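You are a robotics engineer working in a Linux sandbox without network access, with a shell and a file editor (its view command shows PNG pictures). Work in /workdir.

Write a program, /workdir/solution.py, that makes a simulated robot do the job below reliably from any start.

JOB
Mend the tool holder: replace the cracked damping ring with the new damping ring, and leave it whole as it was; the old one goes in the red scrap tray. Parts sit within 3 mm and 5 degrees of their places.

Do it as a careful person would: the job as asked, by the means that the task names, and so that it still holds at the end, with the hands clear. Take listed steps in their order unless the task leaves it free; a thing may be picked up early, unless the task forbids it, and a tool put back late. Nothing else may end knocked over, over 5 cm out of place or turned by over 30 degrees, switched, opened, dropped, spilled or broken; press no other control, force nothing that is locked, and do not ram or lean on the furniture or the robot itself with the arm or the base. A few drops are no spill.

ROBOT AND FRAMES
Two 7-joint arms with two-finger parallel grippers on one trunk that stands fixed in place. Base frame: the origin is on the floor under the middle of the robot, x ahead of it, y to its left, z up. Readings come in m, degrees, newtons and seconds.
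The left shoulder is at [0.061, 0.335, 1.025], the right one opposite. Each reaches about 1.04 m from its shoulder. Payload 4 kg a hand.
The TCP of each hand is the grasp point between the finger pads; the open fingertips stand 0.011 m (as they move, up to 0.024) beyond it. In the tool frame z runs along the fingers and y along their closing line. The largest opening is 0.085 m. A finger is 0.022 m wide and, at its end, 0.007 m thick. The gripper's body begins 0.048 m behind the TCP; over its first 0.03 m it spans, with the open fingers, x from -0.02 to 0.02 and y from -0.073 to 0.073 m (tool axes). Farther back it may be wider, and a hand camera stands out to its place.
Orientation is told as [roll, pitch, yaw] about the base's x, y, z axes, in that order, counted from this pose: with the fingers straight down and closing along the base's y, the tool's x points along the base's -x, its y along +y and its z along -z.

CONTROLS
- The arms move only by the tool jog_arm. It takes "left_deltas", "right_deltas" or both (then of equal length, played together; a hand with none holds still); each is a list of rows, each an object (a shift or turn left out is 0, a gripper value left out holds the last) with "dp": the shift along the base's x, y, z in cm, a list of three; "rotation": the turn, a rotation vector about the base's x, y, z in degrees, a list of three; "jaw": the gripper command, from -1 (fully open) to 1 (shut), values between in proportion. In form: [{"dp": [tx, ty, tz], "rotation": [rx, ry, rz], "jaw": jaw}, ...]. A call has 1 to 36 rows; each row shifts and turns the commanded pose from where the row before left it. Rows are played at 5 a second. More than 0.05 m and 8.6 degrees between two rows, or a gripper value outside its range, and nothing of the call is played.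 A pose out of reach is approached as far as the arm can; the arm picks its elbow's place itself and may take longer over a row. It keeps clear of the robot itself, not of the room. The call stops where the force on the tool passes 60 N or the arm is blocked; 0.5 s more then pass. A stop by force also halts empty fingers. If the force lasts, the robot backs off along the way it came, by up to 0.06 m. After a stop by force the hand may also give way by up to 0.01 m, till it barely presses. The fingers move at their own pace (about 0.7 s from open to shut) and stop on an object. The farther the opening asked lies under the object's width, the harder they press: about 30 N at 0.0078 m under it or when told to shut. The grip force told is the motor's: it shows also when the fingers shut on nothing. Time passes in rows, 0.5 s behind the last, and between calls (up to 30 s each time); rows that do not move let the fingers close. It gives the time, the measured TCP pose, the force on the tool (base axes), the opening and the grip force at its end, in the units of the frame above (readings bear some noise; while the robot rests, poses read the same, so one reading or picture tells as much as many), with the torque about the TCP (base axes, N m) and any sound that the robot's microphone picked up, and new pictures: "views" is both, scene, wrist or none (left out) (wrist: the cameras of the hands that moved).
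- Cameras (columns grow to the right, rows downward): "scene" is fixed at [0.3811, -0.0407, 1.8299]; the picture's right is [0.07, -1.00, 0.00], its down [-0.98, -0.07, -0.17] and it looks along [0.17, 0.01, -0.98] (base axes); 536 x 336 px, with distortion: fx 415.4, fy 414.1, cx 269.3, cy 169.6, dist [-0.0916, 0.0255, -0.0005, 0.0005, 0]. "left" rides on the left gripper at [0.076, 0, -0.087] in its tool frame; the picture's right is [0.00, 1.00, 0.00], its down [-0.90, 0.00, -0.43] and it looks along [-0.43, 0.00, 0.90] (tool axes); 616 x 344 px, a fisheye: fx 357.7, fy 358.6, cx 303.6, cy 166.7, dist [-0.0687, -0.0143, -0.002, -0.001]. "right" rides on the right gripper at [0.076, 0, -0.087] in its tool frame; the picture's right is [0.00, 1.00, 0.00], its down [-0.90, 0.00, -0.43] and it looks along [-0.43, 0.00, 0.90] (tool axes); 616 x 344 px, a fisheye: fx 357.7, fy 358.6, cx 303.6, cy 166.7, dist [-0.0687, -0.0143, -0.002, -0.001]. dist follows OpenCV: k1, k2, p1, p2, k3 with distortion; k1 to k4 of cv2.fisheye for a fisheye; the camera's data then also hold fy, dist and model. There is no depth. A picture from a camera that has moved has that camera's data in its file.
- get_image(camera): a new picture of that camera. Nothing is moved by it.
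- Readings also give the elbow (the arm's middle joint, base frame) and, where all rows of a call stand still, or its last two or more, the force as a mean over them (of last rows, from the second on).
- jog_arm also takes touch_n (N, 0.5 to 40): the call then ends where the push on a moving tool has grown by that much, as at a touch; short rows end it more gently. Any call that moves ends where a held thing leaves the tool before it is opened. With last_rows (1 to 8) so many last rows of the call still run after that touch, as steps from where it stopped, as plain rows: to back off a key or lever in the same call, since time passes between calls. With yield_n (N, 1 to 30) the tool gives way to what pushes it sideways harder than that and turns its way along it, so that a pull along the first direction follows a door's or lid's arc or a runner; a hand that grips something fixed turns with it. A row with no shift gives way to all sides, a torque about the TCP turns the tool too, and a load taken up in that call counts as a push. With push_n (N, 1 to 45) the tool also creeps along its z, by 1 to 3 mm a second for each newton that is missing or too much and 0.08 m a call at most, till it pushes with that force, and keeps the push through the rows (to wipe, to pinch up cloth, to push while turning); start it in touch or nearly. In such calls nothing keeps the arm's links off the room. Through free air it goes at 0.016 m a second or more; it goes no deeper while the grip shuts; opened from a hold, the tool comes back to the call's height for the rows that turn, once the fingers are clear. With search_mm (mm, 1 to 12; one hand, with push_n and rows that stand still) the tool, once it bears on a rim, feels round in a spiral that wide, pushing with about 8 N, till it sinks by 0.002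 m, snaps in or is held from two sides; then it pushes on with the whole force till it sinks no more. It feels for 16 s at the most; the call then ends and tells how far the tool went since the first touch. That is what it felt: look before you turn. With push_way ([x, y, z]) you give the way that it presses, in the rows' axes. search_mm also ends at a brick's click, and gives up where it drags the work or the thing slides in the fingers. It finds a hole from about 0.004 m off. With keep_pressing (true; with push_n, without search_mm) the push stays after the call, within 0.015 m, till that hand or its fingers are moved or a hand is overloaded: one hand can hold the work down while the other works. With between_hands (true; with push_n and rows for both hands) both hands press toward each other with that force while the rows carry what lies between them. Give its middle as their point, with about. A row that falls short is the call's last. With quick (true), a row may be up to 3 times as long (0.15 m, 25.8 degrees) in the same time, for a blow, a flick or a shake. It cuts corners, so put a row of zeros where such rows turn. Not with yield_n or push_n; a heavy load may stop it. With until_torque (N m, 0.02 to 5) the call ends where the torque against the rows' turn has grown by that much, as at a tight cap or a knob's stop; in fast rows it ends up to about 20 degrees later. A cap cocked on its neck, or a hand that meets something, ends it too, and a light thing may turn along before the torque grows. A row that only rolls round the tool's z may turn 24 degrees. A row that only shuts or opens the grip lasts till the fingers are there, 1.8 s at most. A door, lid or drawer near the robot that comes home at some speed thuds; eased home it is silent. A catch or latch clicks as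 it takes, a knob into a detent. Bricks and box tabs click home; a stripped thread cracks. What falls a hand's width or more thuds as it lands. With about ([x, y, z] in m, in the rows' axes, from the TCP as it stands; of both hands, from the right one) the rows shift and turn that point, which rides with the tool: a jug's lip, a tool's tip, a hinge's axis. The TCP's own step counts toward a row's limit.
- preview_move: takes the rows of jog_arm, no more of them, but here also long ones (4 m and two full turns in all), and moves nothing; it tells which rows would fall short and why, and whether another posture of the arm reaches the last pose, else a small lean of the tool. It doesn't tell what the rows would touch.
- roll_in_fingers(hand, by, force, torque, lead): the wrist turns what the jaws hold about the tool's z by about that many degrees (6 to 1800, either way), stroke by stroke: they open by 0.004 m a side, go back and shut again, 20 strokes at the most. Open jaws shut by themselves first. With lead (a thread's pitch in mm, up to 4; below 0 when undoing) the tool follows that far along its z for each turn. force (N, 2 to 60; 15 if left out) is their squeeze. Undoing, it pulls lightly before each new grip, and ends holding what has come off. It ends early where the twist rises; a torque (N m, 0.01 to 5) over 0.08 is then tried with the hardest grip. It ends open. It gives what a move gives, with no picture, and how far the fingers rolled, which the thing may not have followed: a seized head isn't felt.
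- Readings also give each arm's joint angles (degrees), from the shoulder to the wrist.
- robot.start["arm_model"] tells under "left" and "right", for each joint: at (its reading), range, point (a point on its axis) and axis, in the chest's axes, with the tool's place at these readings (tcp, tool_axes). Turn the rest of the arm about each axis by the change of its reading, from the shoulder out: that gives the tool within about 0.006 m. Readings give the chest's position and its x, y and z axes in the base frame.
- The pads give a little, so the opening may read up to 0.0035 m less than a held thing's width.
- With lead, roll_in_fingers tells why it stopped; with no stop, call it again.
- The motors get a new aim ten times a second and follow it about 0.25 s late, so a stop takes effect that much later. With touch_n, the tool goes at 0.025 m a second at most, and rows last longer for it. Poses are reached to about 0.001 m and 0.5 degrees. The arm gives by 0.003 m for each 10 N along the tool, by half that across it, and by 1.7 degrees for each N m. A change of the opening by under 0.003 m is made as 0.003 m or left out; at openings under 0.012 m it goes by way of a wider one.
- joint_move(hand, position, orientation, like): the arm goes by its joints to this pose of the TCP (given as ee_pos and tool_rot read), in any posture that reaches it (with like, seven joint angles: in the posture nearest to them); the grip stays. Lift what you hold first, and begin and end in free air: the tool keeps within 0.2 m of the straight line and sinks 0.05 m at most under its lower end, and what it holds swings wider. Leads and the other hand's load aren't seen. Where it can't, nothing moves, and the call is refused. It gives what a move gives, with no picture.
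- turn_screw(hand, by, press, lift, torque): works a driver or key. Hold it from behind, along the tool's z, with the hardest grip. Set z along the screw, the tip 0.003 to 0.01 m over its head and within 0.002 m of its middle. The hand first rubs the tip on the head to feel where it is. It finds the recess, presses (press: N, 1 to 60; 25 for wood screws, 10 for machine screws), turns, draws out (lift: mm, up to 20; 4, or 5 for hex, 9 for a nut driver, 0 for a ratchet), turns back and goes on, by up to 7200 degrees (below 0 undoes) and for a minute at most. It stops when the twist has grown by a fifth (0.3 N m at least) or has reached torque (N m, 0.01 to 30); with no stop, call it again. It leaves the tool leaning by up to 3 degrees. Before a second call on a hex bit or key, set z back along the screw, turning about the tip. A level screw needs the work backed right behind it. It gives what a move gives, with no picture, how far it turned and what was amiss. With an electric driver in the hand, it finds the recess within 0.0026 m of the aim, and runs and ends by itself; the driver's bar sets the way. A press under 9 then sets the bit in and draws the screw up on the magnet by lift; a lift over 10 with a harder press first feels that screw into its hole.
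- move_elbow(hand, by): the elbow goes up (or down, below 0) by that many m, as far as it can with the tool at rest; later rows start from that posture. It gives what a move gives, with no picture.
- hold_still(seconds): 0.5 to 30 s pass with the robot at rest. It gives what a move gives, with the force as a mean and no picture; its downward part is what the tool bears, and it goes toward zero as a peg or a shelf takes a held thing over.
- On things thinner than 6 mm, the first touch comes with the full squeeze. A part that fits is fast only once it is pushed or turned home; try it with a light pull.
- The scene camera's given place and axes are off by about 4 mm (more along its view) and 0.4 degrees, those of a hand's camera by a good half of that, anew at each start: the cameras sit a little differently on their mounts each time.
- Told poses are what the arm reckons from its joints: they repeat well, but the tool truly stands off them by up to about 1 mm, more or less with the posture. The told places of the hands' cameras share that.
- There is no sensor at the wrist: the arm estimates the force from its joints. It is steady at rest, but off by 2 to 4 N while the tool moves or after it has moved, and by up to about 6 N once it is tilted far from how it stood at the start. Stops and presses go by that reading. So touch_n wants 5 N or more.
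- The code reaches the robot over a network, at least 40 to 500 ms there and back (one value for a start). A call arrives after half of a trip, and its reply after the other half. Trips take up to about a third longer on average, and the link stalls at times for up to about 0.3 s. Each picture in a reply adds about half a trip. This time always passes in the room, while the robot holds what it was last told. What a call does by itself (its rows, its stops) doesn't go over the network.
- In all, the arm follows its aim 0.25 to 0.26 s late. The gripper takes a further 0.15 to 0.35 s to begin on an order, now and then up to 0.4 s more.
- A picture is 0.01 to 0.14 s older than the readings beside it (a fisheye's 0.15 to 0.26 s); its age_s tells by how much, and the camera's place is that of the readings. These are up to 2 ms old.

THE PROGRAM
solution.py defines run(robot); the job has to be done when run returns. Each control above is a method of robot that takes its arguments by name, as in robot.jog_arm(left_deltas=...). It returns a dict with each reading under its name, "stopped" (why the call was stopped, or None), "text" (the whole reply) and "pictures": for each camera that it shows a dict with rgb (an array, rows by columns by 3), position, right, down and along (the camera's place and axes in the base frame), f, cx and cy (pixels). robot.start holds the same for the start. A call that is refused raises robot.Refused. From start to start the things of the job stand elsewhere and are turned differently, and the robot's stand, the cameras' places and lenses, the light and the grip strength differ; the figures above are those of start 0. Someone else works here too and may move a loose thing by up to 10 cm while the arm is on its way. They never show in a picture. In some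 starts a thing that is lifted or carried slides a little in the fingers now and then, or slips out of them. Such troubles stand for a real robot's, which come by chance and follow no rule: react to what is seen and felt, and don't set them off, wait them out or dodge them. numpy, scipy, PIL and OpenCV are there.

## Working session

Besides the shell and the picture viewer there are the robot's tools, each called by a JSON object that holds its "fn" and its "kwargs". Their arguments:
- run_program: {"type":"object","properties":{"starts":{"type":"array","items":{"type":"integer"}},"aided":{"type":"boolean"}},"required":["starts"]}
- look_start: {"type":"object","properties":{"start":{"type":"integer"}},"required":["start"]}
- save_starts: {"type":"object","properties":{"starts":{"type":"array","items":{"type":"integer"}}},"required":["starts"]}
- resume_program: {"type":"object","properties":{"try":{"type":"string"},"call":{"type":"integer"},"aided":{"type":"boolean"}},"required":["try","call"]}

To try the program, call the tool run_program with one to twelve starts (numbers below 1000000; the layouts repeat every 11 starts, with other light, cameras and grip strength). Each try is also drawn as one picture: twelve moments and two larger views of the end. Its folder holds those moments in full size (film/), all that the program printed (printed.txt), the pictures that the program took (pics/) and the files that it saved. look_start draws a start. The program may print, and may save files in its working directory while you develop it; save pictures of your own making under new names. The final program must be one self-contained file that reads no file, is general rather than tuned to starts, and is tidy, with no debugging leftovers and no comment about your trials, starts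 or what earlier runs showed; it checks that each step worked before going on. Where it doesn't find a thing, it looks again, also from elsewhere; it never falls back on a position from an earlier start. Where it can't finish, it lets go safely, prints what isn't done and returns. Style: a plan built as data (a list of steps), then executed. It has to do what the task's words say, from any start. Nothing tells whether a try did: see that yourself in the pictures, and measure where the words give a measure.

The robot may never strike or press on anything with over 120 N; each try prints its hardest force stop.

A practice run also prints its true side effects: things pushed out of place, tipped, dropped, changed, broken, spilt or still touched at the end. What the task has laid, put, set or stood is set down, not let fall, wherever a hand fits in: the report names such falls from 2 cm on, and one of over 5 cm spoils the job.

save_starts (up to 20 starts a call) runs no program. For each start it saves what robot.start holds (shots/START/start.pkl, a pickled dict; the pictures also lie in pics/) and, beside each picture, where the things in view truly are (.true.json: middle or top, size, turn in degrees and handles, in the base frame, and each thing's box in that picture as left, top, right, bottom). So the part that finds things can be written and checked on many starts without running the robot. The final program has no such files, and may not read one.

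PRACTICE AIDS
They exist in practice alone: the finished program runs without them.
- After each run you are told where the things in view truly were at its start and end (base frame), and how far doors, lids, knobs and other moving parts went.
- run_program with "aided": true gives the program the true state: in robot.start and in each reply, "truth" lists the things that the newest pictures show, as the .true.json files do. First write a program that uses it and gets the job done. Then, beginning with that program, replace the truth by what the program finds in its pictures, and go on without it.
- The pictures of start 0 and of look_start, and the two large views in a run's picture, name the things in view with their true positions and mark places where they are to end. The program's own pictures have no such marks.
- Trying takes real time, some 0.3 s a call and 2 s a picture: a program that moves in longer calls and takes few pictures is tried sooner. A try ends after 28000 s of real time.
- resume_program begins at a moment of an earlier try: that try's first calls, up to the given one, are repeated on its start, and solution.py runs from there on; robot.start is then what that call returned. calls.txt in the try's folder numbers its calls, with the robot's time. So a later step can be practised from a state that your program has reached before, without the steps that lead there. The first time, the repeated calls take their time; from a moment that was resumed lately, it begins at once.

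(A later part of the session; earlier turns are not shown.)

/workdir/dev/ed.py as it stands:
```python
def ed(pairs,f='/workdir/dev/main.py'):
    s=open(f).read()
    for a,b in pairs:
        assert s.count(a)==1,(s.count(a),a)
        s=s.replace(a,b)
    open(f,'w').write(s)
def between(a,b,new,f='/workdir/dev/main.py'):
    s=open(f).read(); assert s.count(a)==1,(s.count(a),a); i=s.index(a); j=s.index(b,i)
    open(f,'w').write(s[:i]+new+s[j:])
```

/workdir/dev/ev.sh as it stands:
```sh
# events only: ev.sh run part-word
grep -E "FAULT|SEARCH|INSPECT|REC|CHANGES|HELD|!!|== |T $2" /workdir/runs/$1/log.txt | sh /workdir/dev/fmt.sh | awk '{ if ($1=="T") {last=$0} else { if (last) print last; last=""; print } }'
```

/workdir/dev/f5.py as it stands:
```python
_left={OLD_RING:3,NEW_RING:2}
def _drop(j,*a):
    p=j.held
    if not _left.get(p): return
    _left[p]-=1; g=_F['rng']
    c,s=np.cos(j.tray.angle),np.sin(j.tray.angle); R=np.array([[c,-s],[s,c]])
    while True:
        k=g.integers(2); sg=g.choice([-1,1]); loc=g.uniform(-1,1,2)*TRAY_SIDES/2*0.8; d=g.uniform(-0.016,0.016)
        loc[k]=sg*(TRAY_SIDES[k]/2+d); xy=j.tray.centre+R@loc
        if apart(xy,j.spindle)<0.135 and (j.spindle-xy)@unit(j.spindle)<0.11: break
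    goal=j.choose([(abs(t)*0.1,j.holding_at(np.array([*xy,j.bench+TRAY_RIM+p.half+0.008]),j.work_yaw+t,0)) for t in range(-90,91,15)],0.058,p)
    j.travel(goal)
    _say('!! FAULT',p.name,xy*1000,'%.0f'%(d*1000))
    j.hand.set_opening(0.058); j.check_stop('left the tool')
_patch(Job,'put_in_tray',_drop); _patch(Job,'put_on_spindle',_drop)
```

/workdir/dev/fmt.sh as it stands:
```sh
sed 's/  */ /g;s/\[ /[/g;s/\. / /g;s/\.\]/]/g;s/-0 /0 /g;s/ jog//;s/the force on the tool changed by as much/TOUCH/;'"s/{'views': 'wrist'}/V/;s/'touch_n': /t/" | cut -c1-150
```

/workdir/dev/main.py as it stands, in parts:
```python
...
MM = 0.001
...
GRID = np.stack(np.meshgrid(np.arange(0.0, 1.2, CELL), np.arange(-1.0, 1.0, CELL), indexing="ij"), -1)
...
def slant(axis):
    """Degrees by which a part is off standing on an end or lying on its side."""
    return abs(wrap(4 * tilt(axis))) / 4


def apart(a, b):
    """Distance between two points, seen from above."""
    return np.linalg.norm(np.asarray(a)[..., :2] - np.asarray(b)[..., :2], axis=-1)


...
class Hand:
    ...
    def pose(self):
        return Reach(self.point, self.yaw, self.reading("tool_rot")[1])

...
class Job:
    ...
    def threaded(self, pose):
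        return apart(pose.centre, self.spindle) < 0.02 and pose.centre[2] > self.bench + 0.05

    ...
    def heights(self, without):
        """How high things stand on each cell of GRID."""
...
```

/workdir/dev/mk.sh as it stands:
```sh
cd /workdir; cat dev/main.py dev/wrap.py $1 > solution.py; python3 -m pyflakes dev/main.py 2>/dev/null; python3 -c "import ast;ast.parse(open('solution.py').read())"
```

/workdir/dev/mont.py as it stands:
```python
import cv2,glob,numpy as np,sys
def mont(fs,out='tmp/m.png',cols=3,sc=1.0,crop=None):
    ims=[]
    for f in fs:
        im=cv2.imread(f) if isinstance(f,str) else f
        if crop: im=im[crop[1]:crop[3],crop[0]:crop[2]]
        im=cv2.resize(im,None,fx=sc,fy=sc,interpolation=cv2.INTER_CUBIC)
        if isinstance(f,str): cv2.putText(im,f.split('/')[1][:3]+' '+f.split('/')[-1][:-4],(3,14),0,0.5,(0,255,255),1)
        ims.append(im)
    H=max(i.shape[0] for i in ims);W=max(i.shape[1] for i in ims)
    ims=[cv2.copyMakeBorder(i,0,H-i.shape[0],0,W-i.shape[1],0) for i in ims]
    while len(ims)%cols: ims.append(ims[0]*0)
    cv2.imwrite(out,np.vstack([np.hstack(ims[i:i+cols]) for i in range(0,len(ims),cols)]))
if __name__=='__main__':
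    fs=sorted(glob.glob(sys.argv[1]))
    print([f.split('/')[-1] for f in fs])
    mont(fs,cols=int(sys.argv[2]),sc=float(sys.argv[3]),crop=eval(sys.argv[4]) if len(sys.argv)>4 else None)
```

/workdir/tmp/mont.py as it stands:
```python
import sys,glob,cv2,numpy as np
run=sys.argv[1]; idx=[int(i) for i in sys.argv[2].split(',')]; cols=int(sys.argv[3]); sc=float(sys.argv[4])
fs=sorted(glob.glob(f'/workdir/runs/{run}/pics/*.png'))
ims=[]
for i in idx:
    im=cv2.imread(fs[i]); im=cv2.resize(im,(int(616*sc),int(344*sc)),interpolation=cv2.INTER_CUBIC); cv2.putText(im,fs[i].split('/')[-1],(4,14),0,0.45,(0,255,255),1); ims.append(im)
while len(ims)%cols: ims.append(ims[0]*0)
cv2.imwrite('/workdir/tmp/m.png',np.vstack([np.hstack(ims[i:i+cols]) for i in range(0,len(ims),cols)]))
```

{"fn": "run_program", "kwargs": {"starts": [2001,2002,2003,2004,2005,2006], "aided": true}}

```text
start 2001: the program ran to its end; ended at 658 s after 311 calls; force stops 0; side effects: none; picture: runs/049_start2001/film.png
truly, at the start (base frame, m): new damping ring middle [0.485, -0.112, 0.857], turned -103.0 degrees; locking sleeve middle [0.62, 0.04, 0.936], turned -90.0 degrees; dust cap middle [0.62, 0.04, 0.964], turned -90.0 degrees; cracked damping ring middle [0.62, 0.04, 0.912], turned -90.0 degrees; scrap tray top [0.56, 0.175, 0.854], turned -90.0 degrees; face gear middle [0.655, -0.21, 0.857], turned -90.0 degrees; scorched armature middle [0.57, -0.4, 0.871], turned -90.0 degrees; grease brush middle [0.495, -0.42, 0.858], turned -90.0 degrees; new armature middle [0.645, -0.4, 0.871], turned -90.0 degrees; red scrap tray middle [0.56, 0.175, 0.861], turned -90.0 degrees; ball bearing started in its seat middle [0.775, -0.25, 0.872], slid to 0.0 (shut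 0.0, open 0.006); motor end shield middle [0.775, -0.25, 0.86], turned -90.0 degrees
truly, at the end (base frame, m): new damping ring middle [0.485, -0.112, 0.857], turned -103.0 degrees; locking sleeve middle [0.562, -0.062, 0.868], turned -90.0 degrees; dust cap middle [0.688, 0.162, 0.86], turned -90.0 degrees; cracked damping ring middle [0.522, 0.096, 0.874], turned 177.0 degrees; scrap tray top [0.556, 0.17, 0.854], turned -79.0 degrees; face gear middle [0.655, -0.21, 0.857], turned -90.0 degrees; ball bearing started in its seat middle [0.775, -0.25, 0.872], slid to 0.0 (shut 0.0, open 0.006); red scrap tray middle [0.556, 0.17, 0.861], turned -79.0 degrees; motor end shield middle [0.775, -0.25, 0.86], turned -90.0 degrees; press ram middle [0.94, -0.17, 1.042], slid to 0.0 (shut 0.0, open 0.032); new armature middle [0.645, -0.4, 0.871], turned -90.0 degrees; scorched armature middle [0.57, -0.4, 0.871], turned -90.0 degrees; grease brush middle [0.495, -0.42, 0.858], turned -90.0 degrees
truly, parts that move: ball bearing started in its seat slides from 0 (shut) to 6 (open) mm: 0 at the start, 0 to 0 on the way, 0 at the end; press ram slides from 0 (shut) to 32 (open) mm: 0 at the start, 0 to 0 on the way, 0 at the end; crank gear in the case turns from 0 (shut) to 360 (open) degrees: -0 at the start, -0 to -0 on the way, -0 at the end; fuse test key slides from 0 (shut) to 2 (open) mm: -0 at the start, -0 to -0 on the way, -0 at the end; armature tester switch turns from -9 (shut) to 9 (open) degrees: -9 at the start, -9 to -9 on the way, -9 at the end
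150s   the cracked ring slipped out; trying again
205s   the cracked ring slipped out; trying again
259s   the cracked ring slipped out; trying again
303s   the fingers missed the cracked ring; trying again
651s Stopped: the cracked ring is nowhere to be seen. Not done: put the cracked ring in the scrap tray; fit the new ring; fit the locking sleeve; fit the dust cap; press the dust cap home; see that the cracked ring is still in the tray.

start 2002: the program ran to its end; ended at 564 s after 334 calls; force stops 0; side effects: none; picture: runs/049_start2002/film.png
truly, at the start (base frame, m): new damping ring middle [0.699, -0.165, 0.857], turned 135.0 degrees; locking sleeve middle [0.62, -0.06, 0.936], turned -90.0 degrees; dust cap middle [0.62, -0.06, 0.964], turned -90.0 degrees; cracked damping ring middle [0.62, -0.06, 0.912], turned -90.0 degrees; scrap tray top [0.56, 0.075, 0.854], turned -90.0 degrees; red scrap tray middle [0.56, 0.075, 0.861], turned -90.0 degrees
truly, at the end (base frame, m): new damping ring middle [0.62, -0.06, 0.912], turned 67.0 degrees; locking sleeve middle [0.62, -0.06, 0.936], turned -48.0 degrees; dust cap middle [0.62, -0.06, 0.964], turned -90.0 degrees; cracked damping ring middle [0.561, 0.075, 0.86], turned 81.0 degrees; scrap tray top [0.56, 0.076, 0.854], turned -90.0 degrees; red scrap tray middle [0.56, 0.076, 0.861], turned -90.0 degrees; face gear middle [0.655, -0.31, 0.857], turned -90.0 degrees
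truly, parts that move: ball bearing started in its seat slides from 0 (shut) to 6 (open) mm: 0 at the start, 0 to 0 on the way, 0 at the end; press ram slides from 0 (shut) to 32 (open) mm: 0 at the start, 0 to 0 on the way, 0 at the end; fuse test key slides from 0 (shut) to 2 (open) mm: -0 at the start, -0 to -0 on the way, -0 at the end; press lever turns from 0 (shut) to 140 (open) degrees: -0 at the start, -0 to -0 on the way, -0 at the end; armature tester switch turns from -9 (shut) to 9 (open) degrees: -9 at the start, -9 to -9 on the way, -9 at the end
166s   the cracked ring slipped out; trying again
224s   the cracked ring slipped out; trying again
271s   no pose is within reach; trying again
321s   the new ring slipped out; trying again
363s   no pose is within reach; trying again
562s The holder is mended and the cracked ring is in the scrap tray.

start 2003: the program ran to its end; ended at 900 s after 487 calls; force stops 0; side effects: none; picture: runs/049_start2003/film.png
truly, at the start (base frame, m): new damping ring middle [0.607, 0.001, 0.857], turned -71.0 degrees; locking sleeve middle [0.52, -0.01, 0.936], turned -90.0 degrees; dust cap middle [0.52, -0.01, 0.964], turned -90.0 degrees; cracked damping ring middle [0.52, -0.01, 0.912], turned -90.0 degrees; scrap tray top [0.46, 0.125, 0.854], turned -90.0 degrees; red scrap tray middle [0.46, 0.125, 0.861], turned -90.0 degrees; face gear middle [0.555, -0.26, 0.857], turned -90.0 degrees
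truly, at the end (base frame, m): new damping ring middle [0.607, 0.001, 0.857], turned -71.0 degrees; locking sleeve middle [0.575, 0.063, 0.867], turned -88.0 degrees; dust cap middle [0.501, -0.136, 0.86], turned -90.0 degrees; cracked damping ring middle [0.513, 0.061, 0.87], turned -105.0 degrees; scrap tray top [0.46, 0.125, 0.854], turned -90.0 degrees; red scrap tray middle [0.46, 0.125, 0.861], turned -90.0 degrees; face gear middle [0.555, -0.26, 0.857], turned -90.0 degrees; ball bearing started in its seat middle [0.675, -0.3, 0.872], slid to 0.0 (shut 0.0, open 0.006); motor end shield middle [0.675, -0.3, 0.86], turned -90.0 degrees; press ram middle [0.84, -0.22, 1.042], slid to 0.0 (shut 0.0, open 0.032)
truly, parts that move: ball bearing started in its seat slides from 0 (shut) to 6 (open) mm: 0 at the start, 0 to 0 on the way, 0 at the end; press ram slides from 0 (shut) to 32 (open) mm: 0 at the start, 0 to 0 on the way, 0 at the end; fuse test key slides from 0 (shut) to 2 (open) mm: -0 at the start, -0 to -0 on the way, -0 at the end
158s   the cracked ring slipped out; trying again
208s   the cracked ring slipped out; trying again
246s   the fingers met something; trying again
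283s   the fingers met something; trying again
320s   the fingers met something; trying again
358s   the fingers met something; trying again
398s   the fingers met something; trying again
435s   the fingers met something; trying again
474s   the fingers met something; trying again
512s   the fingers met something; trying again
551s   the fingers met something; trying again
591s   the fingers met something; trying again
630s   the fingers met something; trying again
670s   the fingers met something; trying again
709s   the fingers met something; trying again
747s   the fingers met something; trying again
784s   the fingers met something; trying again
821s   the fingers met something; trying again
858s   the fingers met something; trying again
895s   the fingers met something; trying again
895s Stopped: the cracked ring isn't in its place after 20 tries. Not done: put the cracked ring in the scrap tray; fit the new ring; fit the locking sleeve; fit the dust cap; press the dust cap home; see that the cracked ring is still in the tray.

start 2004: the program ran to its end; ended at 697 s after 406 calls; force stops 0; side effects: none; picture: runs/049_start2004/film.png
truly, at the start (base frame, m): new damping ring middle [0.545, -0.438, 0.857], turned -149.0 degrees; locking sleeve middle [0.431, -0.445, 0.936], turned -135.0 degrees; dust cap middle [0.431, -0.445, 0.964], turned -135.0 degrees; cracked damping ring middle [0.431, -0.445, 0.912], turned -135.0 degrees; scrap tray top [0.484, -0.307, 0.854], turned -135.0 degrees; red scrap tray middle [0.484, -0.307, 0.861], turned -135.0 degrees
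truly, at the end (base frame, m): new damping ring middle [0.431, -0.446, 0.912], turned -75.0 degrees; locking sleeve middle [0.431, -0.445, 0.936], turned -135.0 degrees; dust cap middle [0.431, -0.445, 0.964], turned -135.0 degrees; cracked damping ring middle [0.478, -0.311, 0.86], turned -48.0 degrees; scrap tray top [0.475, -0.31, 0.854], turned -125.0 degrees; red scrap tray middle [0.475, -0.31, 0.861], turned -125.0 degrees; face gear middle [0.279, -0.647, 0.857], turned -135.0 degrees
truly, parts that move: press ram slides from 0 (shut) to 32 (open) mm: 0 at the start, 0 to 0 on the way, 0 at the end; ball bearing started in its seat slides from 0 (shut) to 6 (open) mm: 0 at the start, 0 to 0 on the way, 0 at the end; press lever turns from 0 (shut) to 140 (open) degrees: -0 at the start, -0 to -0 on the way, -0 at the end; fuse test key slides from 0 (shut) to 2 (open) mm: -0 at the start, -0 to -0 on the way, -0 at the end; armature tester switch turns from -9 (shut) to 9 (open) degrees: -9 at the start, -9 to -9 on the way, -9 at the end
155s   the cracked ring slipped out; trying again
210s   the cracked ring slipped out; trying again
269s   the cracked ring slipped out; trying again
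314s   the fingers missed the cracked ring; trying again
416s   the new ring slipped out; trying again
463s   the new ring slipped out; trying again
694s The holder is mended and the cracked ring is in the scrap tray.

start 2005: the program ran to its end; ended at 701 s after 400 calls; force stops 0; side effects: none; picture: runs/049_start2005/film.png
truly, at the start (base frame, m): new damping ring middle [0.562, 0.015, 0.857], turned 50.0 degrees; locking sleeve middle [0.62, 0.14, 0.936], turned -90.0 degrees; dust cap middle [0.62, 0.14, 0.964], turned -90.0 degrees; scrap tray top [0.56, 0.275, 0.854], turned -90.0 degrees; red scrap tray middle [0.56, 0.275, 0.861], turned -90.0 degrees; face gear middle [0.655, -0.11, 0.857], turned -90.0 degrees; grease brush middle [0.495, -0.32, 0.858], turned -90.0 degrees; scorched armature middle [0.57, -0.3, 0.871], turned -90.0 degrees; new armature middle [0.645, -0.3, 0.871], turned -90.0 degrees
truly, at the end (base frame, m): new damping ring middle [0.62, 0.14, 0.912], turned -97.0 degrees; locking sleeve middle [0.62, 0.139, 0.936], turned -93.0 degrees; dust cap middle [0.62, 0.14, 0.964], turned -96.0 degrees; cracked damping ring middle [0.561, 0.272, 0.861], turned 39.0 degrees; scrap tray top [0.56, 0.275, 0.854], turned -90.0 degrees; red scrap tray middle [0.56, 0.275, 0.861], turned -90.0 degrees
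truly, parts that move: ball bearing started in its seat slides from 0 (shut) to 6 (open) mm: 0 at the start, 0 to 0 on the way, 0 at the end; press ram slides from 0 (shut) to 32 (open) mm: 0 at the start, 0 to 0 on the way, 0 at the end; hammer armature turns from 0 (shut) to 360 (open) degrees: -0 at the start, -0 to -0 on the way, -0 at the end; crank gear in the case turns from 0 (shut) to 360 (open) degrees: -0 at the start, -0 to -0 on the way, -0 at the end
87s   the dust cap slipped out; trying again
179s   the cracked ring slipped out; trying again
233s   the cracked ring slipped out; trying again
293s   the cracked ring slipped out; trying again
391s   the new ring slipped out; trying again
444s   the new ring slipped out; trying again
698s The holder is mended and the cracked ring is in the scrap tray.

start 2006: the program ran to its end; ended at 589 s after 267 calls; force stops 0; side effects: none; picture: runs/049_start2006/film.png
truly, at the start (base frame, m): new damping ring middle [0.492, -0.173, 0.857], turned -20.0 degrees; locking sleeve middle [0.57, -0.06, 0.936], turned -90.0 degrees; dust cap middle [0.57, -0.06, 0.964], turned -90.0 degrees; cracked damping ring middle [0.57, -0.06, 0.912], turned -90.0 degrees; scrap tray top [0.51, 0.075, 0.854], turned -90.0 degrees; red scrap tray middle [0.51, 0.075, 0.861], turned -90.0 degrees; face gear middle [0.605, -0.31, 0.857], turned -90.0 degrees; scorched armature middle [0.52, -0.5, 0.871], turned -90.0 degrees; grease brush middle [0.445, -0.52, 0.858], turned -90.0 degrees; new armature middle [0.595, -0.5, 0.871], turned -90.0 degrees; ball bearing started in its seat middle [0.725, -0.35, 0.872], slid to 0.0 (shut 0.0, open 0.006); motor end shield middle [0.725, -0.35, 0.86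], turned -90.0 degrees
truly, at the end (base frame, m): new damping ring middle [0.492, -0.173, 0.857], turned -20.0 degrees; locking sleeve middle [0.612, -0.199, 0.868], turned -90.0 degrees; dust cap middle [0.663, -0.15, 0.86], turned -89.0 degrees; cracked damping ring middle [0.546, 0.042, 0.878], turned 169.0 degrees; scrap tray top [0.51, 0.075, 0.854], turned -90.0 degrees; face gear middle [0.605, -0.31, 0.857], turned -90.0 degrees; ball bearing started in its seat middle [0.725, -0.35, 0.872], slid to 0.0 (shut 0.0, open 0.006); motor end shield middle [0.725, -0.35, 0.86], turned -90.0 degrees; new armature middle [0.595, -0.5, 0.871], turned -90.0 degrees; scorched armature middle [0.52, -0.5, 0.871], turned -90.0 degrees; red scrap tray middle [0.51, 0.075, 0.861], turned -90.0 degrees; grease brush middle [0.445, -0.52, 0.858], turned -90.0 degrees; fuse test key middle [0.721, -0.556, 0.88], slid to -0.0 (shut 0.0, open 0.002)
truly, parts that move: ball bearing started in its seat slides from 0 (shut) to 6 (open) mm: 0 at the start, 0 to 0 on the way, 0 at the end; fuse test key slides from 0 (shut) to 2 (open) mm: -0 at the start, -0 to -0 on the way, -0 at the end; armature tester switch turns from -9 (shut) to 9 (open) degrees: -9 at the start, -9 to -9 on the way, -9 at the end; press ram slides from 0 (shut) to 32 (open) mm: 0 at the start, 0 to 0 on the way, 0 at the end; crank gear in the case turns from 0 (shut) to 360 (open) degrees: -0 at the start, -0 to -0 on the way, -0 at the end
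164s   the cracked ring slipped out; trying again
219s   the cracked ring slipped out; trying again
277s   the cracked ring slipped out; trying again
580s Stopped: the cracked ring is nowhere to be seen. Not done: put the cracked ring in the scrap tray; fit the new ring; fit the locking sleeve; fit the dust cap; press the dust cap home; see that the cracked ring is still in the tray.
```

```bash
cd /workdir && sh dev/ev.sh 049_start2006 cracked | awk '/FAULT/{n++} n>=3' | head -50; echo; sh dev/ev.sh 049_start2001 cracked | awk '/FAULT/{n++} n>=3' | head -40
```

```text
!! FAULT cracked ring [535.5 25.5] -6
 T cracked damping ring [0.546, 0.042, 0.877] yaw 169.0 tilt 90
!! the cracked ring slipped out; trying again
 SEARCH cracked ring 1 1.49@546,43,878/90 1.48@546,43,878/90 1.48@546,43,878/90 1.48@546,43,878/90
 SEARCH cracked ring 2 1.82@545,43,878/90 1.82@545,43,878/90 1.82@545,42,878/90 1.82@545,42,878/90
 INSPECT cracked ring None
 CHANGES [[547.5 34.9]]
 SEARCH cracked ring 1 2.09@545,43,878/90 2.09@545,43,878/90 2.09@545,43,878/90 2.09@545,43,878/90
 SEARCH cracked ring 2 1.85@545,43,878/90 1.85@545,43,878/90 1.85@545,43,878/90 1.85@545,43,878/90
 INSPECT cracked ring None
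 SEARCH cracked ring 1 1.46@545,43,878/90 1.46@545,43,878/90 1.46@545,43,879/90 1.46@545,43,879/90
 SEARCH cracked ring 2 1.84@545,42,878/90 1.84@545,42,878/90 1.84@545,42,878/90 1.84@545,42,878/90
 INSPECT cracked ring None
 SEARCH cracked ring 1 2.89@546,42,877/90 2.89@546,42,877/90 2.89@546,42,878/90 2.89@546,42,877/90
 SEARCH cracked ring 2 1.78@545,42,878/90 1.78@545,42,878/90 1.78@545,42,878/90 1.78@545,42,878/90
 INSPECT cracked ring None
 SEARCH cracked ring 1 1.49@546,43,878/90 1.49@546,43,878/90 1.49@546,43,878/90 1.49@546,43,878/90
 SEARCH cracked ring 2 1.75@545,42,878/90 1.75@545,42,878/90 1.75@545,42,878/90 1.75@545,42,878/90
 INSPECT cracked ring None
 SEARCH cracked ring 1 1.56@545,42,878/90 1.56@545,42,878/90 1.55@545,42,878/90 1.54@545,42,878/90
 SEARCH cracked ring 2 1.78@545,42,878/90 1.78@545,42,878/90 1.78@545,42,878/90 1.78@545,42,878/90
 INSPECT cracked ring None
 SEARCH cracked ring 1 3.00@545,43,875/90 3.00@545,43,875/90 3.00@545,43,875/90 3.00@545,43,875/90
 SEARCH cracked ring 2 1.83@545,43,878/90 1.83@545,43,878/90 1.83@545,43,878/90 1.83@545,43,878/90
 INSPECT cracked ring None
 SEARCH cracked ring 1 1.87@545,43,878/90 1.87@545,43,878/90 1.87@545,43,878/90 1.87@545,43,878/90
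 SEARCH cracked ring 2 1.82@545,42,878/90 1.82@545,42,878/90 1.82@545,42,878/90 1.82@545,42,878/90
 INSPECT cracked ring None
 SEARCH cracked ring 1 2.37@545,43,878/90 2.37@545,43,878/90 2.37@545,43,878/90 2.37@545,43,878/90
 SEARCH cracked ring 2 1.83@545,42,878/90 1.83@545,42,878/90 1.83@545,42,878/90 1.83@545,42,878/90
 INSPECT cracked ring None
 SEARCH cracked ring 1 -0.00@583,0,874/90 -0.00@591,12,874/90 -0.00@595,-4,874/90 -0.00@595,24,874/90
 SEARCH cracked ring 1 1.58@545,43,878/90 1.57@545,43,878/90 1.57@545,43,878/90 1.57@545,43,878/90
 SEARCH cracked ring 2 1.82@545,43,878/90 1.82@545,43,878/90 1.82@545,43,878/90 1.82@545,43,878/90
 INSPECT cracked ring None
 SEARCH cracked ring 1 2.36@545,43,878/90 2.36@545,43,878/90 2.36@545,43,878/90 2.36@545,43,878/90
 SEARCH cracked ring 2 1.82@545,42,878/90 1.82@545,42,878/90 1.82@545,42,878/90 1.82@545,42,878/90
 INSPECT cracked ring None
 SEARCH cracked ring 1 -0.00@461,86,861/0 -0.00@466,73,861/0 -0.00@476,41,861/0 -0.00@484,28,861/0
 SEARCH cracked ring 1 -0.00@339,-158,874/90 -0.00@371,-162,874/90 -0.00@357,-166,874/90 -0.00@342,-163,874/90
 SEARCH cracked ring 1 0.32@498,-181,874/90 0.32@498,-181,874/90 0.31@516,-174,874/90 0.31@516,-174,874/90
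!! Stopped: the cracked ring is nowhere to be seen Not done: put the cracked ring in the scrap tray; fit the new ring; fit the locking sleeve; fit the

!! FAULT cracked ring [570.7 118.3] 2
 T cracked damping ring [0.547, 0.106, 0.874] yaw 177.0 tilt 90
!! the cracked ring slipped out; trying again
 SEARCH cracked ring 1 1.36@547,105,875/89 1.36@547,105,875/91 1.36@547,105,875/89 1.36@547,105,875/91
 SEARCH cracked ring 2 1.91@546,106,874/91 1.91@546,106,874/89 1.91@546,106,874/91 1.91@546,106,874/89
 INSPECT cracked ring [546.1 106 874.3] tilt 89 dir 86 ERR [-0.9 0 0.3] ttilt 90
== take cracked ring
 REC cracked ring [1.27] [545.9 106 875.1] tilt 88 dir 87 ERR [-1.1 0 1.1] ttilt 90
 T cracked damping ring [0.522, 0.096, 0.874] yaw 180.0 tilt 91
!! the fingers missed the cracked ring; trying again
 SEARCH cracked ring 1 1.43@523,96,875/89 1.43@523,96,875/91 1.43@523,96,875/89 1.43@523,96,875/89
 SEARCH cracked ring 2 1.74@522,96,874/91 1.74@522,96,874/89 1.74@522,96,874/89 1.74@522,96,873/91
 INSPECT cracked ring None
 CHANGES [[537.3 101.4]
 SEARCH cracked ring 1 2.36@521,96,875/90 2.36@521,96,875/90 2.36@521,96,875/90 2.36@521,96,875/90
 SEARCH cracked ring 2 1.71@522,96,873/89 1.71@522,96,873/91 1.71@522,96,873/89 1.70@522,96,873/91
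 INSPECT cracked ring None
 SEARCH cracked ring 1 2.38@522,96,875/90 2.38@522,96,875/90 2.38@522,96,875/90 2.38@522,96,875/90
 SEARCH cracked ring 2 1.77@522,96,874/91 1.77@522,96,874/89 1.77@522,96,874/91 1.77@522,96,874/91
 INSPECT cracked ring None
 SEARCH cracked ring 1 2.60@522,96,875/90 2.59@522,96,874/90 1.04@523,91,874/90 0.98@522,97,871/50
 SEARCH cracked ring 2 1.77@522,96,874/89 1.77@522,96,874/89 1.77@522,96,874/89 1.77@522,96,874/91
 INSPECT cracked ring None
 SEARCH cracked ring 1 -0.00@588,301,875/90 -0.00@599,301,875/90 -0.00@585,302,875/90 -0.00@651,299,875/90
 SEARCH cracked ring 1 2.28@522,97,875/90 2.28@522,97,875/90 2.28@522,97,875/90 2.28@522,97,875/90
 SEARCH cracked ring 2 1.74@522,96,874/89 1.74@522,96,874/89 1.74@522,96,874/91 1.74@522,96,874/91
 INSPECT cracked ring None
 SEARCH cracked ring 1 1.54@521,95,875/91 1.54@521,95,875/91 1.54@521,95,875/89 1.54@521,95,875/91
 SEARCH cracked ring 2 1.69@522,96,873/91 1.69@522,96,873/89 1.69@522,96,873/91 1.69@522,96,873/91
 INSPECT cracked ring None
 SEARCH cracked ring 1 1.42@522,95,875/89 1.42@522,95,875/89 1.42@522,95,875/89 1.42@522,95,875/91
 SEARCH cracked ring 2 1.71@522,96,873/89 1.71@522,96,873/91 1.71@522,96,873/91 1.71@522,96,873/89
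 INSPECT cracked ring None
 SEARCH cracked ring 1 1.54@521,96,875/90 1.54@521,96,875/90 1.54@521,96,875/90 1.54@521,96,875/90
 SEARCH cracked ring 2 1.78@522,96,874/89 1.78@522,96,874/91 1.78@522,96,874/89 1.78@522,96,874/91
 INSPECT cracked ring None
 SEARCH cracked ring 1 2.62@521,95,875/90 2.62@521,95,875/90 2.62@521,95,875/90 2.62@521,95,875/90
 SEARCH cracked ring 2 1.75@522,96,874/91 1.75@522,96,874/89 1.75@522,96,874/89 1.75@522,96,874/91
 INSPECT cracked ring None
 SEARCH cracked ring 1 2.27@523,95,875/90 2.27@523,95,875/90 2.27@523,95,875/90 2.27@523,95,875/90
```

```bash
cd /workdir && cat dev/show.py; cat dev/evalrec.py | head -60
```

```text
import sys,pickle,glob,numpy as np,cv2
sys.path.insert(0,'/workdir/dev')
import main as M
from mont import mont
PARTS={p.name:p for p in (M.CAP,M.SLEEVE,M.OLD_RING,M.NEW_RING)}
def load(run):
    return pickle.load(open(glob.glob('/workdir/runs/%s*/log2.pkl'%run)[0],'rb'))
def shot(e): return e['r']['pictures'][e['side'] or 'scene']
def axes(e): return M.tool_axes(*e['r'][e['side']+'_tool_rot'][::-1])
def picture(e):
    sh=axes(e)@e['state']['cam'] if e['side'] and 'state' in e else 0.0
    if not e['side']: return M.Picture(shot(e))
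    class R: start=e['r']; jog_arm=staticmethod(lambda **k:dict(e['r'],text='',stopped=None))
    h=M.Hand(R,e['side']); h.camera_error=e['state']['cam'] if 'state' in e else np.zeros(3)
    return h.look()
def draw(im,pic,part,pose,sc,col=(0,255,0),off=(0,0)):
    for kind,pts,_,ln in M.outline(part,pic.eye,pose.centre[None],pose.axis[None],64):
        if kind=='face': continue
        px=pic.project(pts)[0]
        for p,l in zip(px,np.broadcast_to(ln,pts.shape[:2])[0]):
            if l>0: cv2.circle(im,(int((p[0]+.5-off[0])*sc),int((p[1]+.5-off[1])*sc)),1,col,-1)
def crop(e,pic,c,r=80,sc=3,gain=1.0):
    p=pic.project(np.array(c)[None])[0].astype(int); rgb=shot(e)['rgb'][...,::-1]
    big=cv2.copyMakeBorder(rgb,400,400,400,400,0); p=np.clip(p,-200,[800,540])
    im=cv2.resize(big[p[1]-r+400:p[1]+r+400,p[0]-r+400:p[0]+r+400],None,fx=sc,fy=sc,interpolation=cv2.INTER_CUBIC)
    im=np.clip(255*(im/255.)**(1/gain),0,255).astype(np.uint8)
    return im,(p[0]-r,p[1]-r)
def tpose(t):
    return M.Pose(np.array(t['centre']),M.UP)
if __name__=='__main__':
    L=load(sys.argv[1]); ns=[int(a) for a in sys.argv[2].split(',')]
    ims=[shot(e)['rgb'][...,::-1].copy() for n in ns for e in L if e['n']==n]
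    for im,n in zip(ims,ns): cv2.putText(im,str(n),(3,14),0,0.5,(0,255,255),1)
    mont(ims,cols=int(sys.argv[3]) if len(sys.argv)>3 else 2,sc=float(sys.argv[4]) if len(sys.argv)>4 else 1)
import os; os.environ['OMP_NUM_THREADS']='1'; os.environ['OPENBLAS_NUM_THREADS']='1'
import sys,time; sys.path.insert(0,'/workdir/dev')
from show import *
from multiprocessing import Pool
cv2.setNumThreads(1)
class R: start=pickle.load(open('/workdir/shots/0/start.pkl','rb'))
def job(e,L):
    j=M.Job(R); st=e['state']; j.bench=st['bench']; j.spindle=st['spindle']; j.tray=M.Patch(*st['tray'])
    p=M.Picture(shot(L[0])); j.note_new_ring(p); j.map_clutter(p); j.poses={PARTS[k]:M.Pose(*v) for k,v in st['poses'].items()}
    return j
def work(a):
    run,step,names=a; L=load(run); out=[]
    es=[e for e in L if e['tag']=='rec']
    for i,e in enumerate(es):
        for name in names:
            if e['part']!=name and (i+len(name))%step: continue
            if e['around'] is None: continue
            part=PARTS[name]; j=job(e,L); pic=picture(e); t=e['T'].get(name)
            m=j.matcher(part,pic); t0=time.time()
            s,p=m.search(*j.guesses(part,e['around'],0.1,45,(0,)))[0]
            c=np.array(t['centre']) if t else np.zeros(3); err=np.linalg.norm(p.centre-c)
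            ts=m.refine(M.Pose(c,M.UP),0.002,1)[0] if t and t['tilt']<5 and e['part']==name else np.nan
            out.append(dict(run=run,n=e['n'],name=name,target=e['part']==name,s=s,err=err,tilt=M.tilt(p.axis),ttilt=t['tilt'] if t else -1,ts=ts,z=c[2],pose=tuple(p),clutter=bool(j.clutter[M.cell(p.centre)]),dt=time.time()-t0))
    return out
def report(res):
    for name in PARTS:
        r=[x for x in res if x['name']==name]
        if not r: continue
        good=lambda x: x['err']<0.007 and (abs(x['tilt']-x['ttilt'])<15 or PARTS[name].tint and abs(180-x['tilt']-x['ttilt'])<15)
        print('==',name,len(r),'time %.1f'%np.mean([x['dt'] for x in r]))
        for lab,f in (('mat',lambda x:x['z']<0.9),('spindle',lambda x:x['z']>=0.9)):
            v=np.sort([x['s'] for x in r if x['target'] and good(x) and f(x)]); print(' true',lab,len(v),np.round(v[:5],2),np.round(np.median(v),2) if len(v) else '')
        for x in [x for x in r if x['target'] and not good(x)][:12]: print('  MISS',x['run'],x['n'],'s %.2f true %.2f err %.0f tilt %.0f/%d z %.3f'%(x['s'],x['ts'],x['err']*1000,x['tilt'],x['ttilt'],x['z']))
        for x in sorted([x for x in r if not x['target'] and not good(x)],key=lambda x:-x['s'])[:6]: print('  false',x['run'],x['n'],'s %.2f err %.0f tilt %.0f/%d z %.3f'%(x['s'],x['err']*1000,x['tilt'],x['ttilt'],x['pose'][0][2]),'clutter'*x['clutter'])
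if __name__=='__main__':
    runs=[os.path.basename(d) for g in sys.argv[1].split(',') for d in sorted(glob.glob('/workdir/runs/'+g+'*'))]
    names=[n for n in PARTS if n[0] in sys.argv[3]]
    with Pool(2) as p: res=sum(p.map(work,[(r,int(sys.argv[2]),names) for r in runs],1),[])
    pickle.dump(res,open('/workdir/tmp/res.pkl','wb')); report(res)
```

```bash
cd /workdir && awk '/FAULT/{n++} n>=3' runs/049_start2001/log.txt | sh dev/fmt.sh | sed -n 1,45p; echo; awk '/FAULT/{n++} n>=2' runs/049_start2003/log.txt | sh dev/fmt.sh | grep -E "INSPECT|t9|T |FAULT" | head -50
```

```text
!! FAULT cracked ring [570.7 118.3] 2
119 256.7 [575 116.2 905.5] [0 0 152] F [-2 1 -1] w 58.3 gf 0.0 
 T cracked damping ring [0.549, 0.106, 0.873] yaw 177.0 tilt 90
120 258.1 [575 116.1 905.6] [0 0 152] F [-2 1 -1] w 58.3 gf 0.0 
 T cracked damping ring [0.547, 0.106, 0.874] yaw 177.0 tilt 90
121 259.4 [575 116.1 905.6] [0 0 152] F [-2 1 -1] w 64.5 gf 0.0 
!! the cracked ring slipped out; trying again
122 261.4 [574.3 115.4 1002.6] [0 0 152] F [-1 0 -2] w 64.5 gf 0.0 
123 262.6 [571.4 118.9 1008.5] [0 0 152] F [-1 -1 -2] w 64.5 gf 0.0 
124 263.6 [571.5 118.9 1008.5] [0 0 152] F [-1 -1 -2] w 64.5 gf 0.0 V 
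 SEARCH cracked ring 1 1.36@547,105,875/89 1.36@547,105,875/91 1.36@547,105,875/89 1.36@547,105,875/91
125 271.1 [546.8 104.6 1007.8] [0 0 -72] F [-2 -1 0] w 64.5 gf 0.1 
126 272.1 [546.9 104.7 1007.7] [0 0 -72] F [-2 -1 0] w 64.5 gf 0.1 V 
127 275.7 [546.7 104.4 1009.4] [0 0 -162] F [-1 -2 -1] w 64.5 gf 0.0 
128 276.7 [546.6 104.4 1009.6] [0 0 -162] F [-1 -2 -1] w 64.5 gf 0.1 V 
 SEARCH cracked ring 2 1.91@546,106,874/91 1.91@546,106,874/89 1.91@546,106,874/91 1.91@546,106,874/89
 INSPECT cracked ring [546.1 106 874.3] tilt 89 dir 86 ERR [-0.9 0 0.3] ttilt 90
129 284.2 [528.8 191.8 1009.2] [0 0 152] F [0 -1 -2] w 64.5 gf 0.0 
130 285.2 [529.1 191.3 1009.2] [0 0 152] F [0 -2 -1] w 64.5 gf 0.0 V 
 TRAY [560 176.2] [112.5 130 ] [0.56, 0.176, 0.861]
== take cracked ring
131 286.9 [529.2 191.3 1009.2] [0 0 152] F [0 -2 -1] w 67.3 gf 0.1 
132 291.0 [553 120.8 1002.3] [0 35 62] F [-3 0 -3] w 67.3 gf 0.2 
133 292.6 [552.3 121.3 934.6] [0 35 62] F [-1 0 -0] w 67.3 gf 0.0 
134 293.6 [552.4 121.2 935 ] [0 35 62] F [-1 0 -0] w 67.3 gf 0.1 V 
 REC cracked ring [1.27] [545.9 106 875.1] tilt 88 dir 87 ERR [-1.1 0 1.1] ttilt 90
135 295.0 [552.8 120.9 935 ] [0 35 62] F [-1 0 -0] w 67.3 gf 0.0 
136 297.8 [552.2 120.8 884 ] [0 35 62] F [-3 -1 0] w 67.3 gf 0.1 {t9} 
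137 299.6 [554.1 119.5 897.5] [-1 35 61] F [-5 2 21] w 0.0 gf 17.8 
 T cracked damping ring [0.522, 0.096, 0.874] yaw 180.0 tilt 91
 T red scrap tray [0.556, 0.17, 0.861] yaw -79.0 tilt 0
138 301.1 [554.2 119.4 897.4] [-1 35 62] F [-5 2 20] w 0.0 gf 18.3 
139 302.9 [554.6 120.1 897.6] [-1 35 62] F [-1 0 -0] w 66.0 gf 0.1 
!! the fingers missed the cracked ring; trying again
140 304.9 [552.7 120.9 989.3] [0 35 62] F [-1 -2 -3] w 66.0 gf 0.0 
141 305.7 [553.2 120.2 1002.5] [0 35 62] F [-1 0 -2] w 66.0 gf 0.1 
142 309.9 [546.4 106 1009 ] [0 0 152] F [-1 2 -1] w 66.0 gf 0.0 
143 310.9 [546.4 106.1 1009.2] [0 0 152] F [-1 2 -1] w 66.0 gf 0.2 V 
 SEARCH cracked ring 1 1.43@523,96,875/89 1.43@523,96,875/91 1.43@523,96,875/89 1.43@523,96,875/89
144 318.2 [522.8 95.9 1009.5] [0 0 -75] F [0 -1 -2] w 66.0 gf 0.0 
145 319.2 [522.8 95.9 1009.2] [0 0 -75] F [0 -1 -2] w 66.0 gf 0.0 V 
146 322.7 [522.8 96 1009.2] [0 0 -165] F [-1 0 -1] w 66.0 gf 0.1 
147 323.8 [523.1 95.9 1008.7] [0 0 -165] F [-1 0 -1] w 66.0 gf 0.1 V 
 SEARCH cracked ring 2 1.74@522,96,874/91 1.74@522,96,874/89 1.74@522,96,874/89 1.74@522,96,873/91
 INSPECT cracked ring None

!! FAULT cracked ring [510.4 62.9] 7
 T cracked damping ring [0.513, 0.06, 0.87] yaw -105.0 tilt 44
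 INSPECT cracked ring [512.3 59.9 869.9] tilt 43 dir -84 ERR [-0.7 -1.1 -0.1] ttilt 43
116 245.5 [515.8 54.8 901.5] [1 -1 -55] F [-1 0 3] w 65.6 gf 0.5 {t9} TOUCH 
 INSPECT cracked ring [512.4 59.8 869.5] tilt 43 dir -83 ERR [-0.6 -1.2 -0.5] ttilt 43
131 282.6 [516.7 54.6 901.8] [-1 0 125] F [-1 -1 2] w 65.1 gf 0.1 {t9} TOUCH 
 INSPECT cracked ring [512.1 59.7 869.1] tilt 43 dir -83 ERR [-0.9 -1.3 -0.9] ttilt 43
146 320.2 [515.9 54.2 901.5] [0 0 -55] F [-1 0 2] w 65.6 gf 0.3 {t9} TOUCH 
 INSPECT cracked ring [512.3 59.7 869.7] tilt 43 dir -83 ERR [-0.7 -1.3 -0.3] ttilt 43
161 357.7 [516.2 54.3 901.9] [0 0 125] F [-2 -1 2] w 65.1 gf 0.1 {t9} TOUCH 
 INSPECT cracked ring [512.2 60 870 ] tilt 43 dir -83 ERR [-0.8 -1 0 ] ttilt 43
176 397.8 [517.6 51.4 903.8] [0 15 -55] F [0 0 1] w 65.1 gf 0.8 {t9} TOUCH 
 INSPECT cracked ring [512.3 59.9 869.7] tilt 43 dir -83 ERR [-0.7 -1.1 -0.3] ttilt 43
191 435.4 [518.6 50 903.5] [-1 -15 126] F [-1 0 2] w 65.1 gf 0.3 {t9} TOUCH 
 INSPECT cracked ring [512.3 59.7 869.2] tilt 43 dir -84 ERR [-0.7 -1.3 -0.8] ttilt 43
206 474.5 [515.8 53.4 901.7] [0 0 -55] F [-2 1 2] w 65.1 gf 0.0 {t9} TOUCH 
 INSPECT cracked ring [512.5 59.7 869.6] tilt 43 dir -83 ERR [-0.5 -1.3 -0.4] ttilt 43
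221 511.9 [517.3 53.7 901.9] [0 0 126] F [-2 0 2] w 65.1 gf 0.3 {t9} TOUCH 
 INSPECT cracked ring [512.3 59.8 869 ] tilt 43 dir -84 ERR [-0.7 -1.2 -1 ] ttilt 43
236 550.8 [513.8 58.1 899 ] [0 -15 -55] F [-1 -1 2] w 65.1 gf 0.1 {t9} TOUCH 
 INSPECT cracked ring [512.3 59.9 870 ] tilt 43 dir -83 ERR [-0.7 -1.1 0 ] ttilt 43
251 590.8 [513.6 58.3 898.7] [-1 15 126] F [-2 -1 2] w 65.1 gf 0.1 {t9} TOUCH 
 INSPECT cracked ring [512.1 59.8 869.5] tilt 44 dir -82 ERR [-0.9 -1.2 -0.5] ttilt 43
266 630.3 [516.5 54.9 901.9] [0 0 -55] F [-1 -1 2] w 65.1 gf 0.3 {t9} TOUCH 
 INSPECT cracked ring [512.3 60.1 870 ] tilt 43 dir -83 ERR [-0.7 -0.9 0 ] ttilt 43
281 669.5 [518.7 51.1 903.9] [1 15 -54] F [-1 -1 2] w 65.1 gf 0.2 {t9} TOUCH 
 INSPECT cracked ring [512.3 59.7 869.3] tilt 43 dir -83 ERR [-0.7 -1.3 -0.7] ttilt 43
296 708.9 [516.4 54.3 901.7] [0 0 125] F [0 -1 1] w 65.1 gf 0.0 {t9} TOUCH 
 INSPECT cracked ring [512.4 59.9 869.7] tilt 43 dir -83 ERR [-0.6 -1.1 -0.3] ttilt 43
311 746.9 [519 51 904] [-1 -15 126] F [-2 1 2] w 65.1 gf 0.0 {t9} TOUCH 
 INSPECT cracked ring [512.2 59.7 869.7] tilt 43 dir -83 ERR [-0.8 -1.3 -0.3] ttilt 43
326 784.5 [513.6 57.6 899.4] [0 -15 -55] F [-1 -1 1] w 65.1 gf 0.1 {t9} TOUCH 
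 INSPECT cracked ring [512.3 59.8 869.1] tilt 43 dir -83 ERR [-0.7 -1.2 -0.9] ttilt 43
341 821.4 [514 57.3 900 ] [0 15 126] F [0 0 0] w 65.1 gf 0.1 {t9} TOUCH 
 INSPECT cracked ring [512.3 59.8 869.5] tilt 43 dir -83 ERR [-0.7 -1.2 -0.5] ttilt 43
356 858.2 [518.2 51.4 903.7] [1 15 -54] F [-1 -1 3] w 65.6 gf 0.1 {t9} TOUCH 
 INSPECT cracked ring [512.4 59.7 869.3] tilt 43 dir -83 ERR [-0.6 -1.3 -0.7] ttilt 43
371 894.6 [516.2 54.3 901.5] [1 0 -54] F [-1 -1 1] w 65.1 gf 0.2 {t9} TOUCH 
```

```bash
cd /workdir && python3 - <<'E'
import sys; sys.path.insert(0,'dev')
from ed import ed
ed([("""        if slant(pose.axis) > 8 and not self.threaded(pose):        # it leant on something
            self.clutter |= apart(GRID, pose.centre) < part.radius
""","""        place = apart(GRID, pose.centre) < part.radius + 3 * MM
        if slant(pose.axis) > 8 and self.heights(part)[place].max() < self.bench + MM:      # it leant on a thing unseen
            self.clutter |= place
""")])
E
awk 'length>120{print FILENAME": "FNR": "length}' dev/main.py; sh dev/mk.sh dev/f5.py
```

```text
(no output)
```

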